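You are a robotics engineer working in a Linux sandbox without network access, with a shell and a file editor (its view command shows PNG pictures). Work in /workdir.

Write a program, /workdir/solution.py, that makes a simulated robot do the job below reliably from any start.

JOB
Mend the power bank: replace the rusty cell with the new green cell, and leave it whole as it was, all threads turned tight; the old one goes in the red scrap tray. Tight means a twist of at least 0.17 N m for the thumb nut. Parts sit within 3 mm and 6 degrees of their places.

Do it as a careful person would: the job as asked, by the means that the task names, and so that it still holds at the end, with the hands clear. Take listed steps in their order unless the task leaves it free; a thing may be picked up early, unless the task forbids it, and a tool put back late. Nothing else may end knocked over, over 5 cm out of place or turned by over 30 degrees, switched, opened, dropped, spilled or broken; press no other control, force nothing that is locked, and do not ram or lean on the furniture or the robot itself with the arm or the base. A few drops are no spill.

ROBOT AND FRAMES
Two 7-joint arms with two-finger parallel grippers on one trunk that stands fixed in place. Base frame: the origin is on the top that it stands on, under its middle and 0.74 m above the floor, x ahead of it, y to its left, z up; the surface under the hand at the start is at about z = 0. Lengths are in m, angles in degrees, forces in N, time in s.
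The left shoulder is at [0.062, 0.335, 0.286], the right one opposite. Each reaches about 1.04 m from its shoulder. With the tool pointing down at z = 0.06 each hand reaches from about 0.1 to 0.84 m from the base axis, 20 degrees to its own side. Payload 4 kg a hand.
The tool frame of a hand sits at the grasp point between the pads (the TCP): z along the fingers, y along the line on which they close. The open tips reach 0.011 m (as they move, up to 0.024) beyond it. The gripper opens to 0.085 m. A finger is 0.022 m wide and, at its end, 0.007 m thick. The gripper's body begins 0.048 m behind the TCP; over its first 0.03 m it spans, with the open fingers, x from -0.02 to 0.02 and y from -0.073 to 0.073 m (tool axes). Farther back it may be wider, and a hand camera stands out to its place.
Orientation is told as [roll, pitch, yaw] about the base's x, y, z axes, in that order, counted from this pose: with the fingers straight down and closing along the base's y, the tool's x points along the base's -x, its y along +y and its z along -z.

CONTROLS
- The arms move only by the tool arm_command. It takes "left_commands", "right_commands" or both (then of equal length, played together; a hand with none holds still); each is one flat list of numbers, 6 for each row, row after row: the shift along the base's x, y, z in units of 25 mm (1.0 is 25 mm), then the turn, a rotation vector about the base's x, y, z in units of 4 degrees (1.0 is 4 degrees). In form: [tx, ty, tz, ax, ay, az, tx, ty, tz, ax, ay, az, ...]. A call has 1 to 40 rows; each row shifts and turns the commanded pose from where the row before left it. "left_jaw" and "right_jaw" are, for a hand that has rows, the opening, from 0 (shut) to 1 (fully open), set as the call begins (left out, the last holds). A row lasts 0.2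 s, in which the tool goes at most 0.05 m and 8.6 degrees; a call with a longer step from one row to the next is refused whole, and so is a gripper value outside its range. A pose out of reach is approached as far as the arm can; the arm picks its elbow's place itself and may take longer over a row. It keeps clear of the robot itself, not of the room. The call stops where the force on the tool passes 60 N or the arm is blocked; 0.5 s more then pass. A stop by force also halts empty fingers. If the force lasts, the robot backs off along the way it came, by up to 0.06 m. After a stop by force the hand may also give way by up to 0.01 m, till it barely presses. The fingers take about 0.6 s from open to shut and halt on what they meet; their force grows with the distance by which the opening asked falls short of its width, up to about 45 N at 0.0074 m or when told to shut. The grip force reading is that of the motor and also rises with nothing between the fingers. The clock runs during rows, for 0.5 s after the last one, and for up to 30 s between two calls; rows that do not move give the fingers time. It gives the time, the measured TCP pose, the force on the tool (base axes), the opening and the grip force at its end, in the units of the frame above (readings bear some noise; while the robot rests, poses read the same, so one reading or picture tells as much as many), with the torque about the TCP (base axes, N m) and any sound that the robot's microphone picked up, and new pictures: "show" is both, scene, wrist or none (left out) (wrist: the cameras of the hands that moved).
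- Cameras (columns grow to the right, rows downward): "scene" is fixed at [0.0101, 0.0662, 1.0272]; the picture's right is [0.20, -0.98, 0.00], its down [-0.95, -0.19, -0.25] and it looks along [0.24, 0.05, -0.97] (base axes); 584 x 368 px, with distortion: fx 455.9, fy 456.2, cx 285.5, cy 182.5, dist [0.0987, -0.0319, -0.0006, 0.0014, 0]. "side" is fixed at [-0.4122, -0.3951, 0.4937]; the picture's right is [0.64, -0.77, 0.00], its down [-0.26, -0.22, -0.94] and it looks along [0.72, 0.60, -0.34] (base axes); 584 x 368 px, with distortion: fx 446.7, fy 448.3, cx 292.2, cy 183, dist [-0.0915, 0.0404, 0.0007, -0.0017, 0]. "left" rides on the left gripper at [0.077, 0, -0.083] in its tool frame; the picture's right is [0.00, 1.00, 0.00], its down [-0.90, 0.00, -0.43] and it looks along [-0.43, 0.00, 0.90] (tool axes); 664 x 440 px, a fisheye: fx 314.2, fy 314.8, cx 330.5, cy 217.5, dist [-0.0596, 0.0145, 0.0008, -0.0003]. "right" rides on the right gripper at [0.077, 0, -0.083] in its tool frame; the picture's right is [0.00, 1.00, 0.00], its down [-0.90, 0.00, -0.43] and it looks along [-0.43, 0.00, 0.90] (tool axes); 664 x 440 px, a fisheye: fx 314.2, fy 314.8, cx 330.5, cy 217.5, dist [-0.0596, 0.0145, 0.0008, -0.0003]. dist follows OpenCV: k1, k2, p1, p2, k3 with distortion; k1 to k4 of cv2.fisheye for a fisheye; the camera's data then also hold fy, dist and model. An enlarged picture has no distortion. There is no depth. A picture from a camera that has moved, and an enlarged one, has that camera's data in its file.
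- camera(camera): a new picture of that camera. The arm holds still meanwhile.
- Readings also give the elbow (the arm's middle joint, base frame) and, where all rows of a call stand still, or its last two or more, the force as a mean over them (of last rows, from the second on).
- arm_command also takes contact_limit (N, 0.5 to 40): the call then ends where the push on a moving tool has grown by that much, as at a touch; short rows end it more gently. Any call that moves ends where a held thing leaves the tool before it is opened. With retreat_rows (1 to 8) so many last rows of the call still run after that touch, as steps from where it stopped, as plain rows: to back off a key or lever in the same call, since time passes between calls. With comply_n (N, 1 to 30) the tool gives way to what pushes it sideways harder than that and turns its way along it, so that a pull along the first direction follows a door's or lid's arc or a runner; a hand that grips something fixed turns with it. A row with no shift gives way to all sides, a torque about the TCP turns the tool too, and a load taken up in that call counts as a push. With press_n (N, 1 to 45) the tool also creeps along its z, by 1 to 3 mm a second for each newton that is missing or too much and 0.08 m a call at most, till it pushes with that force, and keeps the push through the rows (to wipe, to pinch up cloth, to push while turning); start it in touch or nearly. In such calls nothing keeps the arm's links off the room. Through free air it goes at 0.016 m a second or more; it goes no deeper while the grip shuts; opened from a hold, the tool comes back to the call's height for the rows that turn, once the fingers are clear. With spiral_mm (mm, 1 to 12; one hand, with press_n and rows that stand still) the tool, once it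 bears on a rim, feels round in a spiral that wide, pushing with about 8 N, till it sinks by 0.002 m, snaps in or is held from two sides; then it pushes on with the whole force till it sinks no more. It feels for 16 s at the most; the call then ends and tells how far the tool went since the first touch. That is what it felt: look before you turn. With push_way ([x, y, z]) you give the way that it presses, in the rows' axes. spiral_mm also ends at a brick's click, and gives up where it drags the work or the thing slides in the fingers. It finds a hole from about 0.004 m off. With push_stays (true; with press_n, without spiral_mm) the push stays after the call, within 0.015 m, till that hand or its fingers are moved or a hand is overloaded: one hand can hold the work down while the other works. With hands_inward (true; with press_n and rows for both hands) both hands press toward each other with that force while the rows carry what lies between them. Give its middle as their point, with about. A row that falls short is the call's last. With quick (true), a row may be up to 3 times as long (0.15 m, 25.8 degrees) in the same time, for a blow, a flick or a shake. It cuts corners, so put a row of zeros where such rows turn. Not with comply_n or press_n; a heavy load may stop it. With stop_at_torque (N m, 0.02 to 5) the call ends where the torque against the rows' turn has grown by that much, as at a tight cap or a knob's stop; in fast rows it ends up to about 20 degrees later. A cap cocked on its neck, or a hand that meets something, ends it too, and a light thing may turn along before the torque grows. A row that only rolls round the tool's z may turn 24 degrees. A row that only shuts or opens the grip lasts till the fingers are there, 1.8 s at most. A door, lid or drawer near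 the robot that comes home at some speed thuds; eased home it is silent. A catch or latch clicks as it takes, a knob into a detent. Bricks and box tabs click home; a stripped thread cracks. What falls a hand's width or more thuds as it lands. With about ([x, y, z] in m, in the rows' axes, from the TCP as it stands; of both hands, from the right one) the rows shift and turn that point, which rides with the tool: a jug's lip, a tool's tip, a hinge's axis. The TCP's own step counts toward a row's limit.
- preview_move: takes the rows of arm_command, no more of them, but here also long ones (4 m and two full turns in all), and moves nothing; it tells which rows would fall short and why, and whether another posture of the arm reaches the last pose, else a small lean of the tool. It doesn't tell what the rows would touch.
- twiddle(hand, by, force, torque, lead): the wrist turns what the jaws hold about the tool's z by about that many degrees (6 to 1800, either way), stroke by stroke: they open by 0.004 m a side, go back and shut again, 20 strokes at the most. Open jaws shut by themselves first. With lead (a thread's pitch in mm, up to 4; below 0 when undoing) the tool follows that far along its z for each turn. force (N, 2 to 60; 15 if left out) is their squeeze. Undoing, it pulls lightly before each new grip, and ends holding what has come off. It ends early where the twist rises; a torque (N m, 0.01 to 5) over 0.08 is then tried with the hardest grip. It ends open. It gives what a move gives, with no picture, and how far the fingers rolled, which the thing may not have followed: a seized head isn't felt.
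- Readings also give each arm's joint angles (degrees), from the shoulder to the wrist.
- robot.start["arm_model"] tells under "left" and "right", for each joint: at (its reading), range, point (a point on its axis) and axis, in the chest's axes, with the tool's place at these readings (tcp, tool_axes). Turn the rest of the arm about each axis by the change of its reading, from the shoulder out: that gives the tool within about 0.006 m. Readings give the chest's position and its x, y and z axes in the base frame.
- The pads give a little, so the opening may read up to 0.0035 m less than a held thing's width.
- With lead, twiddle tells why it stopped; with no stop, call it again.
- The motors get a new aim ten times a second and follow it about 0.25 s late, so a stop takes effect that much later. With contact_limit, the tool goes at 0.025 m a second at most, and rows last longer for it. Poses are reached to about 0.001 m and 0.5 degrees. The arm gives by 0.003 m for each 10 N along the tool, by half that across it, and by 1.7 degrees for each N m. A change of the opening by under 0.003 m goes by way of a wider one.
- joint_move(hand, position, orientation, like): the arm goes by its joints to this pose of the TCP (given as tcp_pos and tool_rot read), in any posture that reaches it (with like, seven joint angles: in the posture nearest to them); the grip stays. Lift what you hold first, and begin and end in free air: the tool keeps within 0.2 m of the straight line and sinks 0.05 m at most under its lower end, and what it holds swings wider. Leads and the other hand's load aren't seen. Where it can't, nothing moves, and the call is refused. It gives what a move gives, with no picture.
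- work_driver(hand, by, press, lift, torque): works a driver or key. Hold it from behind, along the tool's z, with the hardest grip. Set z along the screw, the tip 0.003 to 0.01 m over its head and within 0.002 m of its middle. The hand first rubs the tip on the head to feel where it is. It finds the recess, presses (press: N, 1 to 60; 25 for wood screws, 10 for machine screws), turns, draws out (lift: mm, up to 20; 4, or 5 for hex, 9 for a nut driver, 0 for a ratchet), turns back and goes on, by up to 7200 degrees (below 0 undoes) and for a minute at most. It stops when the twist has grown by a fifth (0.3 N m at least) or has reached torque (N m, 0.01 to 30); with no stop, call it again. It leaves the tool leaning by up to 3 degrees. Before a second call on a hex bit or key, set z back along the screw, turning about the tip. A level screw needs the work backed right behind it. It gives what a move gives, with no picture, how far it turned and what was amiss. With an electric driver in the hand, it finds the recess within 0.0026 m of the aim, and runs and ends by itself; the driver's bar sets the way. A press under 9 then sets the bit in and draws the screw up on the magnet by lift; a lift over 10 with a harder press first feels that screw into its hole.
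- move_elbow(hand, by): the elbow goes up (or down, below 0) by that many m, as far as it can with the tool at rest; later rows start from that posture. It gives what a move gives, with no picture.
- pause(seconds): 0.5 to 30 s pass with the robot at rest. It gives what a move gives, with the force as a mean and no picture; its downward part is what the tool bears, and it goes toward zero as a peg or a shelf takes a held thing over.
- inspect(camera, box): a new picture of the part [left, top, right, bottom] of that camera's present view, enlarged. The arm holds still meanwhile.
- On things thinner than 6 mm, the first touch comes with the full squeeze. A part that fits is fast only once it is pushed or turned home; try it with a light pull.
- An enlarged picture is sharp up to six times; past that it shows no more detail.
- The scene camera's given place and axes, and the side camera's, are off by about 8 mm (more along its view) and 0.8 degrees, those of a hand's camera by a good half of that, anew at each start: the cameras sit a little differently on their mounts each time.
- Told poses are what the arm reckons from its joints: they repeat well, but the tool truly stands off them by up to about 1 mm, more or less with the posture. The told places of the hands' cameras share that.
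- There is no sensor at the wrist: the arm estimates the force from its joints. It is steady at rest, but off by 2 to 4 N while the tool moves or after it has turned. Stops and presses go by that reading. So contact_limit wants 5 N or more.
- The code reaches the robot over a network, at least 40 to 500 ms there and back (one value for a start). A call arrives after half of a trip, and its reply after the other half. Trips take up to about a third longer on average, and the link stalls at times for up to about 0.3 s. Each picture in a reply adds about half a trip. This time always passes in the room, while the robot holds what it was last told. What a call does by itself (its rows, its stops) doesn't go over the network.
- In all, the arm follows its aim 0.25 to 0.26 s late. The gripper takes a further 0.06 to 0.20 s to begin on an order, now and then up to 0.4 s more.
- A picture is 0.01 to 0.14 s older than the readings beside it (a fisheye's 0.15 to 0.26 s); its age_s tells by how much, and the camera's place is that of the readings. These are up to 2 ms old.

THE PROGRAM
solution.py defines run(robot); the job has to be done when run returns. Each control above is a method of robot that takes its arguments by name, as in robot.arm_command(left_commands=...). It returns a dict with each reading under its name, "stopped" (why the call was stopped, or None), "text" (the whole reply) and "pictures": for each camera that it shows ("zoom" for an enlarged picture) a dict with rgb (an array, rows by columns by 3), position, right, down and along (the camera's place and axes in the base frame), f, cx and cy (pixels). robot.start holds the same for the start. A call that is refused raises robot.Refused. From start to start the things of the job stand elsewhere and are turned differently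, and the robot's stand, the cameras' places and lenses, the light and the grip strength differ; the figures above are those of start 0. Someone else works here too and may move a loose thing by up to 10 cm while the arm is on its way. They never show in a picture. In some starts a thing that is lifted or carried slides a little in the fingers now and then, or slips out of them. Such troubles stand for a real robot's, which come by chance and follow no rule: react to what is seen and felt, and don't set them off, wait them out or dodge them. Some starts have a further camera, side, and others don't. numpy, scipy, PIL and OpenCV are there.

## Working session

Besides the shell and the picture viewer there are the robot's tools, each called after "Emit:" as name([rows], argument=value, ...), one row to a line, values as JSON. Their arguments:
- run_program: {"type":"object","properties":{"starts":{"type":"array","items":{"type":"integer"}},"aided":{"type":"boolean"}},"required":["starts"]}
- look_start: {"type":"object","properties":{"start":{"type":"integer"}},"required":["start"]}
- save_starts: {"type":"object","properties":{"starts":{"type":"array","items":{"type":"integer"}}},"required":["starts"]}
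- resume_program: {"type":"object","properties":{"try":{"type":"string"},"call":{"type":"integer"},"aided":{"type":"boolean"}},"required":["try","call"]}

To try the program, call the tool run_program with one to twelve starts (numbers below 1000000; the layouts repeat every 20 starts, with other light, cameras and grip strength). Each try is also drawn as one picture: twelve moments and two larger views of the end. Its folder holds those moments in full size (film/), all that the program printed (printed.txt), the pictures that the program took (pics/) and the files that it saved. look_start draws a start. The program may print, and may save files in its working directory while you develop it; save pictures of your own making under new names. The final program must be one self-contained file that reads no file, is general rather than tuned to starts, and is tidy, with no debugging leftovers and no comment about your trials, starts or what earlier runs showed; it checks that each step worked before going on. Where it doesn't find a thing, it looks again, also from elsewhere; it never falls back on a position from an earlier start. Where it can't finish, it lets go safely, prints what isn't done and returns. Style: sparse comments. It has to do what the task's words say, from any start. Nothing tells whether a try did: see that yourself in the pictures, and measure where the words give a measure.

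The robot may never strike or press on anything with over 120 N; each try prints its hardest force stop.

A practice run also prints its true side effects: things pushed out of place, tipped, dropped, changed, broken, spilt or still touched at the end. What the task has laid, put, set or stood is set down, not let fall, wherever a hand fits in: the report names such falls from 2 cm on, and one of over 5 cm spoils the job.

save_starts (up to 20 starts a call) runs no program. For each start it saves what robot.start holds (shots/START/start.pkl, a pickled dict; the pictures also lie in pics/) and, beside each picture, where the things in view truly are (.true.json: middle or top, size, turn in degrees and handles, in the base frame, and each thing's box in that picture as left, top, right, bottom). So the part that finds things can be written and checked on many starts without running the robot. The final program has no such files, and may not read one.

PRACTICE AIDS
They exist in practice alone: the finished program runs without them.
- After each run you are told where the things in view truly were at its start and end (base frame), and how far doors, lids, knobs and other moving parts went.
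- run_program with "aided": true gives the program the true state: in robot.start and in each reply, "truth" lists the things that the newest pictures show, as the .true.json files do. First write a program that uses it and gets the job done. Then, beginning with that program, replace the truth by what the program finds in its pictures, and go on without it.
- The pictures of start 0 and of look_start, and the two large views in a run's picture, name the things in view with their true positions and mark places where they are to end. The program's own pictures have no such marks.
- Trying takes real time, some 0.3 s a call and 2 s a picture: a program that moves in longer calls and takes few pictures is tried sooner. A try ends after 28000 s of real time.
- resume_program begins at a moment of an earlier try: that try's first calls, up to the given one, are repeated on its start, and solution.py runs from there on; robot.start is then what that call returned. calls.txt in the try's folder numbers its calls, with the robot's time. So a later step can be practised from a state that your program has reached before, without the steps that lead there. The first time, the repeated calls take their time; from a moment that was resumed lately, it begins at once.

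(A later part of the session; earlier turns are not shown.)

```bash
cd /workdir && wc -l src/*.py dev/*.py && cat src/1_vision.py
```

```text
  279 src/1_vision.py
  133 src/2_things.py
  166 src/3_hand.py
  505 src/4_job.py
   80 dev/base.py
   80 dev/harness.py
   19 dev/log.py
   14 dev/mont.py
   63 dev/vt.py
 1339 total
"""Mend the power bank: open it, swap the rusty cell for the new one, close it again."""
from dataclasses import dataclass, field
from functools import cached_property

import cv2
import numpy as np
from numpy.linalg import inv, norm
from scipy import ndimage, optimize
from scipy.spatial.transform import Rotation


class Trouble(Exception):
    """A step did not work."""


# ---------------------------------------------------------------- geometry

def pose(position=(0, 0, 0), axes=np.eye(3)):
    matrix = np.eye(4)
    matrix[:3, :3], matrix[:3, 3] = axes, position
    return matrix


def spin(axis, degrees):
    return Rotation.from_euler(axis, degrees, degrees=True).as_matrix()


def apply(frame, points):
    return np.asarray(points) @ frame[:3, :3].T + frame[:3, 3]


def shifted(frame, x=0., y=0., z=0.):
    return pose((x, y, z)) @ frame


def nudged(frame, step):
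    """The frame shifted by step[:3] and turned about its origin by step[3:] degrees."""
    turn = Rotation.from_rotvec(step[3:], degrees=True).as_matrix()
    return pose(frame[:3, 3] + step[:3], turn @ frame[:3, :3])


def difference(frame, start):
    """The step that nudges start into frame."""
    turn = Rotation.from_matrix(frame[:3, :3] @ start[:3, :3].T).as_rotvec(degrees=True)
    return np.r_[frame[:3, 3] - start[:3, 3], turn]


def wrap(degrees, period=360):
    return (degrees + period / 2) % period - period / 2


def bearing(vector):
    return np.degrees(np.arctan2(vector[1], vector[0]))


def tilt(frame):
    return np.degrees(np.arccos(np.clip(frame[2, 2], -1, 1)))


def apart(a, b):
    return norm(a[:2, 3] - b[:2, 3])


def box(xs, ys, zs):
    return np.array([(x, y, z) for x in xs for y in ys for z in zs])


def block(length, width, height):
    return box(*[(-size / 2, size / 2) for size in (length, width, height)])


def lathe(*profile):
    """Corners of a round solid, from (radius, height) pairs."""
    angles = np.linspace(0, 2 * np.pi, 36, endpoint=False)
    return np.array([(r * np.cos(a), r * np.sin(a), z) for r, z in profile for a in angles])


def ramp(value, zero, one):
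    return np.clip((value - zero) / (one - zero), 0, 1)


# ---------------------------------------------------------------- pictures

TABLE_TINT = np.exp([-.4, 0, -.3])

# Soft colour classes; r and b are log ratios to green, light is relative to the table.
COLOURS = {
    'table': lambda r, b, light: ramp(np.hypot(r + .4, b + .3), .15, .09),
    'yellow': lambda r, b, light: ramp(b, -.3, -.5) * ramp(r, -.15, 0) * ramp(r + b / 3, .25, .15),
    'blue': lambda r, b, light: ramp(b, .15, .3) * ramp(r, -.15, -.3),
    'red': lambda r, b, light: ramp(r, .35, .55) * ramp(b, -.7, -.5),
    'green': lambda r, b, light: ramp(r, -.6, -.8) * ramp(b, -.15, -.3),
    'rust': lambda r, b, light: ramp(r, .1, .3) * ramp(b, -.15, -.3),
    'white': lambda r, b, light: ramp(np.hypot(r, b), .35, .22) * ramp(light, .6, .85),
    'black': lambda r, b, light: ramp(np.hypot(r, b), .4, .25) * ramp(light, 1., .7),
    'bare': lambda r, b, light: ramp(b, -.7, -.35),
}


def finger_solids(opening):
    """Convex pieces that cover the gripper, in the tool frame."""
    inner = opening / 2 - .001
    pad = box((-.012, .012), (inner, inner + .0105), (-.016, .025))
    root = box((-.0145, .0145), (inner + .001, inner + .019), (-.03, .006))
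    knuckle = box((-.021, .021), (.008, .064), (-.07, -.056))
    link = np.vstack([box((-.021, .021), (inner + .001, inner + .024), (-.03, -.012)), knuckle])
    palm = box((-.022, .022), (-.04, .04), (-.075, -.047))
    return [palm] + [piece * (1, side, 1) for piece in (pad, root, link) for side in (1, -1)]


@dataclass
class Eye:
    """What has been learnt about a hand camera."""
    table: np.ndarray = None
    mount: np.ndarray = field(default_factory=pose)
    calibrated: bool = False


class View:
    """A hand camera's picture, with the camera's pose and lens."""

    def __init__(self, picture, eye, tool, opening):
        self.eye, self.tool = eye, tool
        axes = np.column_stack([picture[key] for key in ('right', 'down', 'along')])
        self.told = pose(picture['position'], Rotation.from_matrix(axes).as_matrix())
        self.focal = np.array([picture['f'], picture.get('fy', picture['f'])])
        self.centre = np.array([picture['cx'], picture['cy']])
        self.bend = picture['dist'] if picture.get('model') == 'fisheye' else None
        self.rgb = cv2.GaussianBlur(picture['rgb'].astype(np.float32), (0, 0), .7)
        self.scores = {}
        self.clear = np.ones(self.rgb.shape[:2], np.uint8)
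        if self.bend is not None:
            rim = self.clear.shape[1] // 2 - 10
            self.clear = cv2.circle(self.clear * 0, self.centre.astype(int), rim, 1, -1)
        for piece in finger_solids(opening):
            self.cover(piece, tool)
        if eye.table is None:
            eye.table = self.table_colour()

    @property
    def camera(self):
        return self.told @ self.eye.mount

    def pixels(self, local):
        """Pixels of points given in the camera's frame."""
        side = np.hypot(local[..., 0], local[..., 1]) + 1e-12
        if self.bend is None:
            radius = side / np.maximum(local[..., 2], 1e-3)
        else:
            angle = np.minimum(np.arctan2(side, local[..., 2]), 1.4)
            radius = angle * np.polyval([*self.bend[::-1], 1], angle ** 2)
        return local[..., :2] * (radius / side)[..., None] * self.focal + self.centre

    def project(self, points):
        return self.pixels(apply(inv(self.camera), points))

    def on_plane(self, pixel, height):
        """The point at that height that a pixel of a whole picture shows."""
        flat = (pixel - self.centre) / self.focal
        angle = radius = norm(flat) + 1e-9
        for _ in range(8):
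            angle = radius / np.polyval([*self.bend[::-1], 1], angle ** 2)
        ray = self.camera[:3, :3] @ [*flat / radius * np.sin(angle), np.cos(angle)]
        return self.camera[:3, 3] + ray * (height - self.camera[2, 3]) / min(ray[2], -1e-3)

    def outline(self, solid, frame):
        """Points round the silhouette of a convex solid, in the solid's own frame."""
        local = apply(inv(self.camera) @ frame, solid)
        flat = local[:, :2] / np.maximum(local[:, 2:], 1e-3)
        order = cv2.convexHull(flat.astype(np.float32), returnPoints=False).ravel()
        order = np.r_[order, order[0]]
        run = np.r_[0, np.cumsum(norm(np.diff(self.pixels(local[order]), axis=0), axis=1))]
        stops = np.linspace(0, run[-1], int(np.clip(run[-1] / 3, 24, 160)), endpoint=False)
        return np.column_stack([np.interp(stops, run, column) for column in solid[order].T])

    def silhouette(self, solid, frame):
        return self.project(apply(frame, self.outline(solid, frame))).astype(np.float32)

    def cover(self, solid, frame):
        """Disregard the pixels that this solid takes up."""
        cv2.fillPoly(self.clear, [self.silhouette(solid, frame).round().astype(np.int32)], 0)

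    def table_colour(self):
        seen = self.rgb[self.clear > 0]
        greenish = seen[(seen[:, 1] > 1.15 * seen[:, 0]) & (seen[:, 1] > 1.03 * seen[:, 2])]
        if len(greenish) < .05 * len(seen):
            raise Trouble('the table is not in view')
        return np.median(greenish / greenish[:, 1:2], axis=0) * np.median(greenish[:, 1])

    @cached_property
    def shades(self):
        level = self.rgb / self.eye.table * TABLE_TINT
        red, green, blue = np.log(level + .02).transpose(2, 0, 1)
        return red - green, blue - green, level.mean(axis=2) / TABLE_TINT.mean()

    def score(self, colours):
        """How much each pixel looks like one of the named colours, from 0 to 1."""
        if colours not in self.scores:
            layers = [COLOURS[name](*self.shades) for name in colours.split()]
            self.scores[colours] = np.minimum(sum(layers), 1).astype(np.float32)
        return self.scores[colours]

    def share(self, colours, points):
        """The mean score at those of the points that are in plain view."""
        pixels = self.project(points)
        seen = sample(self.clear, pixels) > 0
        return sample(self.score(colours), pixels)[seen].mean() if seen.any() else np.nan

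    def edges(self, solid, colours, frame, reach):
        """Seek the solid's colour edge within reach of its expected silhouette.

        Gives the outline points whose edge was found, the edge pixels, their normals,
        and how many points were in plain view."""
        points = self.outline(solid, frame)
        pixels = self.project(apply(frame, points))
        normals = (np.roll(pixels, -1, 0) - np.roll(pixels, 1, 0))[:, ::-1] * (1, -1)
        normals /= norm(normals, axis=1, keepdims=True) + 1e-9
        normals *= np.sign(np.sum(normals * (pixels - pixels.mean(0))))
        span = max(2., reach * self.focal[0] / norm(frame[:3, 3] - self.camera[:3, 3]))
        steps = np.arange(-np.ceil(span) - 4, np.ceil(span) + 4.1, .5)
        lines = pixels[:, None] + steps[:, None] * normals[:, None]
        clear = ndimage.minimum_filter1d(sample(self.clear, lines), 9, axis=1) > 0
        fall = ndimage.correlate1d(sample(self.score(colours), lines), [1] * 5 + [0] * 3 + [-1] * 5, axis=1) / 5
        fall = fall * clear * (abs(steps) <= span)
        best = np.argmax(fall - .2 * abs(steps) / span, axis=1)
        found = fall[np.arange(len(best)), best] > .4
        slope = np.sum(np.gradient(sample(self.rgb, lines), axis=1) ** 2, axis=2)
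        offset = steps[best]
        for _ in range(3):
            weight = slope * np.exp(-(steps - offset[:, None]) ** 2 / 4.5) + 1e-9
            offset = weight @ steps / weight.sum(axis=1)
        edge = pixels + offset[:, None] * normals
        return points[found], edge[found], normals[found], np.sum(clear[:, len(steps) // 2] | found)


def sample(image, pixels):
    pixels = np.atleast_2d(pixels).astype(np.float32)
    flat = pixels.reshape(-1, pixels.shape[-2], 2)
    values = cv2.remap(image, flat, None, cv2.INTER_LINEAR)
    return values.reshape(pixels.shape[:-1] + image.shape[2:])


def fit(views, solid, colours, frames, spread, reach):
    """Fit parameters, with a Gaussian prior round zero, to a solid's edges in the views.

    frames(parameters) gives the solid's pose for each view. Returns the parameters and,
    for each view, the share of the visible outline that the fit explains."""
    spread = np.asarray(spread, float)
    free = spread > 0
    values = np.zeros(free.sum() + 1)

    def parameters(values):
        full = np.zeros(len(spread))
        full[free] = values[:-1] * spread[free]
        return full

    def misses(values):
        """Pixel distances to the edges; the last value swells the whole outline."""
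        return [np.sum((view.project(apply(frame, points)) - edge) * normals, axis=1) + values[-1] * .4
                for view, frame, (points, edge, normals, _) in zip(views, frames(parameters(values)), found)]

    def cost(values, slack):
        miss = np.concatenate(misses(values))
        return np.r_[miss / np.sqrt(1 + abs(miss) / slack), values]

    for share, slack in (1, 3), (.6, 2), (.3, 1), (0, .4), (0, .4):
        found = [view.edges(solid, colours, frame, max(reach * share, .0012))
                 for view, frame in zip(views, frames(parameters(values)))]
        if sum(len(points) for points, *_ in found) < 8:
            return parameters(values), np.zeros(len(views))
        values = optimize.least_squares(cost, values, args=(slack,), method='lm', xtol=1e-4, ftol=1e-4).x
    return parameters(values), np.array([np.sum(abs(miss) < 1.2) / max(visible, 12)
                                         for miss, (*_, visible) in zip(misses(values), found)])


def refine(views, solid, colours, frame, spread, reach):
    """Fit the pose of a solid that stands still; gives the pose and the fit's quality."""
    step, quality = fit(views, solid, colours, lambda step: [nudged(frame, step)] * len(views), spread, reach)
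    return nudged(frame, step), quality
```

```bash
cd /workdir && cat src/2_things.py src/3_hand.py
```

```text
# ---------------------------------------------------------------- the things of the job

STUD_OFFSET = .068
STUD_TOP = .108
CELL_PITCH = .0225
CELL_TOP = .081
HOOD_TOP = .0985
BANK_TOP = .112
THREAD_PITCH_MM = .8


@dataclass(frozen=True, eq=False)
class Kind:
    solid: np.ndarray
    colours: str
    seat: float = 0.      # height of its middle in the bank
    rise: float = 0.      # height of the TCP over its middle when gripped
    width: float = 0.
    opening: float = 0.
    round: bool = False
    foot: float = 0.      # how far it reaches below its solid


HOOD = Kind(block(.16, .044, .0465), 'yellow', .07525, .022, .044, .062)
BOARD = Kind(block(.148, .028, .002), 'blue', .083, .026, .016, .03, foot=.001)
NUT = Kind(lathe((.0122, -.0065), (.0122, .0055), (.0112, .0065)), 'black', .105, .0195, .0245, .04, True)
CELL = Kind(lathe((.0092, -.0325), (.0092, .0305), (.0085, .0315)), 'green white', .0485, .034, .018, .036, True)
RUSTY = Kind(CELL.solid, 'green rust', CELL.seat, CELL.rise, CELL.width, CELL.opening, True)
TRAY = Kind(block(.119, .089, .024), 'red')
RING = lathe((.0079, 0))
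STUD = lathe((.0025, HOOD_TOP - STUD_TOP), (.0025, -.002), (.0015, 0))


@dataclass(eq=False)
class Thing:
    name: str
    kind: Kind
    pose: np.ndarray = None

    @property
    def corners(self):
        return apply(self.pose, self.kind.solid)

    @property
    def top(self):
        return self.corners[:, 2].max()


def resting_height(kind, axes=np.eye(3)):
    return kind.foot - (kind.solid @ axes[2]).min()


def blobs(view, colours):
    mask = (view.score(colours) > .5) * view.clear
    mask = cv2.morphologyEx(mask, cv2.MORPH_CLOSE, np.ones((5, 5), np.uint8))
    contours, _ = cv2.findContours(mask, cv2.RETR_EXTERNAL, cv2.CHAIN_APPROX_SIMPLE)
    hulls = [cv2.convexHull(contour).astype(np.float32) for contour in contours]
    return [hull for hull in hulls if cv2.contourArea(hull) > 25]


def middle(polygon):
    moments = cv2.moments(polygon)
    return np.array([moments['m10'], moments['m01']]) / moments['m00']


def sightings(view, kind, colours, axes, height):
    """Yield (likeness, pose) for blobs that look like the kind, posed so at that height."""
    upright_and_round = kind.round and abs(axes[2, 2]) > .9
    for hull in blobs(view, colours):
        area, spot = cv2.contourArea(hull), view.on_plane(middle(hull), height)
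        if norm(spot[:2]) > .8 or spot[0] < -.03:
            continue
        matches = []
        for turn in [0] if upright_and_round else range(0, 180, 10):
            frame = pose(spot, spin('z', turn) @ axes)
            shape = cv2.convexHull(view.silhouette(kind.solid, frame))
            size = cv2.contourArea(shape)
            if not area / 4 < size < area * 4:
                break
            common = cv2.intersectConvexConvex(hull, shape)[0]
            matches.append((common / (area + size - common), frame, shape))
        if matches:
            overlap, frame, shape = max(matches, key=lambda match: match[0])
            around = middle(shape) + (shape[:, 0] - middle(shape)) * 1.5
            if overlap > .45:
                yield overlap + .5 * sample(view.score('table'), around).mean(), frame


# ---------------------------------------------------------------- the room

class Room:
    """Upper bounds for the height of what stands on the table, on a grid.

    A line of sight that ends on bare table shows that nothing stands in its way."""

    STEP = .01
    CORNER = np.array([-.15, -.75, 0])
    SHAPE = (95, 151, 46)
    TALLEST = .34

    def __init__(self):
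        self.height = np.full(self.SHAPE[:2], self.TALLEST)
        self.points = np.moveaxis(np.indices(self.SHAPE), 0, -1) * self.STEP + self.CORNER

    def carve(self, view):
        patches, _ = ndimage.label((cv2.blur(view.score('table'), (5, 5)) > .8) * view.clear)
        bare = ((patches > 0) & (np.bincount(patches.ravel())[patches] > 4000)).astype(np.float32)
        for points in np.moveaxis(self.points[:, :, :int(self.TALLEST / self.STEP):2], 2, 0):
            level = points[0, 0, 2]
            open_to_view = sample(bare, view.project(points)) > .5
            self.height[open_to_view & (self.height > level)] = level

    def footprint(self, corners, margin):
        cells = (corners[:, 1::-1] - self.CORNER[1::-1]) / self.STEP
        hull = (cv2.convexHull(cells.astype(np.float32)) * 16).astype(np.int32)
        inside = cv2.fillConvexPoly(np.zeros(self.SHAPE[:2], np.uint8), hull, 1, shift=4)
        return ndimage.distance_transform_edt(inside == 0, self.STEP) <= margin

    def cap(self, corners, margin, height):
        self.height[self.footprint(corners, margin) & (self.height > height)] = height

    def space(self, solids):
        """A function that gives points' distance to the nearest obstacle, these solids included."""
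        height = self.height.copy()
        for corners in solids:
            inside = self.footprint(corners, 0)
            height[inside] = np.maximum(height[inside], corners[:, 2].max())
        filled = (self.points[..., 2] < height[..., None] + self.STEP / 2) & (height[..., None] > 0)
        distance = ndimage.distance_transform_edt(~filled, self.STEP)
        return lambda points: ndimage.map_coordinates(
            distance, np.moveaxis((points - self.CORNER) / self.STEP, -1, 0), order=1, mode='nearest')


# ---------------------------------------------------------------- the hands

DOWN = np.diag([1., -1., -1.])
SAFE_HEIGHT = .39


def downward(position, turn):
    """A tool pose with the fingers down and the camera on the side that turn points to."""
    return pose(position, spin('z', turn) @ DOWN)


def at_least(tool, height):
    return shifted(tool, z=max(height - tool[2, 3], 0))


def turn_of(tool):
    return bearing(tool[:3, 1]) + 90


def gripper_balls(opening):
    """Balls (x, y, z, radius) that cover gripper, camera and wrist, in the tool frame."""
    half = opening / 2
    side = np.array([(0, half + .003, .013, .011), (0, half + .006, -.006, .014),
                     (0, half + .014, -.028, .018), (0, .046, -.06, .025)])
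    trunk = [(0, 0, -.09, .04), (0, 0, -.14, .045), (0, 0, -.2, .05), (0, 0, -.26, .05), (.075, 0, -.095, .032)]
    return np.vstack([side, side * (1, -1, 1, 1), trunk])


class Hand:
    def __init__(self, robot, side):
        self.robot, self.side = robot, side
        self.reading = robot.start
        model = robot.start['arm_model'][side]
        self.shoulder = np.add(model['point'][1], robot.start['chest position'])
        self.length = norm(np.subtract(model['tcp'], model['point'][5]))
        self.sense = -np.sign(np.dot(model['axis'][6], model['tool_axes'][2]))
        self.eye = Eye()
        self.parked = False

    def call(self, control, **arguments):
        self.reading = getattr(self.robot, control)(**arguments)
        return self.reading['stopped']

    def read(self, name):
        return self.reading[f'{self.side}_{name}']

    @property
    def tool(self):
        axes = Rotation.from_euler('xyz', self.read('tool_rot'), degrees=True).as_matrix()
        return pose(self.read('tcp_pos'), axes @ spin('z', 180) @ DOWN)

    @property
    def opening(self):
        return self.read('grip_width')

    def wrist(self, tool):
        return tool[:3, 3] - self.length * tool[:3, 2] - self.shoulder

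    def twist(self, tool):
        """About the angle that the last joint takes at that pose."""
        return wrap(turn_of(tool) - bearing(self.wrist(tool)))

    def reaches(self, tool):
        wrist = self.wrist(tool)
        return .262 < norm(wrist) < .715 and norm(wrist[:2]) > .17 and abs(self.twist(tool)) < 125

    def look(self):
        picture = self.robot.camera(camera=self.side)['pictures'][self.side]
        return View(picture, self.eye, self.tool, self.opening)

    def zoom(self, view, point, radius):
        half = max(radius * view.focal[0] / norm(point - view.camera[:3, 3]), 56)
        centre = np.clip(view.project(point), half, np.array(view.clear.shape[::-1]) - half)
        window = [int(value) for value in (*(centre - half), *(centre + half))]
        picture = self.robot.inspect(camera=self.side, box=window)['pictures']['zoom']
        return View(picture, self.eye, self.tool, self.opening)

    def send(self, steps, **options):
        """Play steps (shift in m, turn in degrees); gives why the arm stopped, if it did."""
        rows = np.array(steps) / [.025, .025, .025, 4, 4, 4]
        for first in range(0, len(rows), 40):
            commands = {f'{self.side}_commands': rows[first:first + 40].ravel().tolist()}
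            if self.call('arm_command', **commands, **options):
                break
        return self.reading['stopped']

    def jaws(self, opening):
        self.send([np.zeros(6)] * 2, **{f'{self.side}_jaw': min(opening / .085, 1.)})

    def route(self, goal, pace, start=None):
        """Poses on the way to the goal; far ways bend round the shoulder."""
        start = self.tool if start is None else start
        ends = [end[:3, 3] - self.shoulder for end in (start, goal)]
        sweep = wrap(bearing(ends[1]) - bearing(ends[0]))
        wanted = self.twist(goal) - self.sense * self.read('joint angles')[6] + sweep
        turn = wrap(turn_of(goal) - turn_of(start))
        if abs(turn) > 30:
            turn = wanted + wrap(turn - wanted)
        lean = Rotation.from_matrix(start[:3, :3].T @ spin('z', -turn) @ goal[:3, :3]).as_rotvec()
        shift = spin('z', -sweep) @ ends[1] - ends[0]
        length = norm(shift) + abs(np.radians(sweep)) * max(norm(end[:2]) for end in ends)
        count = int(np.ceil(max(length / pace, (abs(turn) + np.degrees(norm(lean))) / 8, 1)))
        return [pose(self.shoulder + spin('z', sweep * s) @ (ends[0] + shift * s),
                     spin('z', turn * s) @ start[:3, :3] @ Rotation.from_rotvec(lean * s).as_matrix())
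                for s in np.linspace(0, 1, count + 1)]

    def attempt(self, goal, pace, **options):
        poses = self.route(goal, pace)
        steps = [difference(after, before) for before, after in zip(poses, poses[1:])]
        return self.send(steps + [np.zeros(6)] * 2, **options)

    def error(self, goal):
        miss = difference(goal, self.tool)
        return norm(miss[:3]) + norm(miss[3:]) / 1000

    def move(self, goal, pace=.04, within=.004):
        """Move through free air."""
        for _ in range(2):
            if stopped := self.attempt(goal, pace):
                raise Trouble(f'the {self.side} arm stopped: {stopped}')
            if self.error(goal) < within:
                return
        raise Trouble(f'the {self.side} arm fell short')

    def align(self, goal):
        """Come to the goal finely; always from above, so that the joints' play lies one way."""
        self.move(goal, .02)
        hop, rest = np.array([0, 0, .004, 0, 0, 0]), np.zeros(6)
        for _ in range(3):
            miss = difference(goal, self.tool)
            if norm(miss[:2]) < .0004 and norm(miss[3:]) < .4:
                return
            self.send([hop + miss * .7, rest, -hop, rest])

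    def touch(self, goal, force, pace=.005):
        """Move until the goal is reached or the tool meets something; gives why it stopped."""
        return self.attempt(goal, pace, contact_limit=force)

    def lift(self, height, pace=.04):
        if height > self.tool[2, 3] + .002:
            self.move(at_least(self.tool, height), pace, .008)

    def roll(self, degrees):
        """Turn about the fingers' axis, anticlockwise as seen from above."""
        count = int(np.ceil(abs(degrees) / 20))
        if stopped := self.send([np.r_[0, 0, 0, -self.tool[:3, 2] * degrees / count]] * count):
            raise Trouble(f'the {self.side} wrist stopped: {stopped}')

    def tuck(self, heading):
        """Swing high and close round the shoulder to that heading."""
        self.lift(SAFE_HEIGHT)
        for angle in bearing(self.tool[:3, 3] - self.shoulder), heading:
            spot = self.shoulder + spin('z', angle) @ (.21, 0, .44 - self.shoulder[2])
            self.move(downward(spot, angle), within=.03)

    def park(self):
        if not self.parked:
            self.tuck(100 * np.sign(self.shoulder[1]))
            self.parked = True

    def wake(self):
        if self.parked:
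            self.tuck(-30 * np.sign(self.shoulder[1]))
            self.parked = False
```

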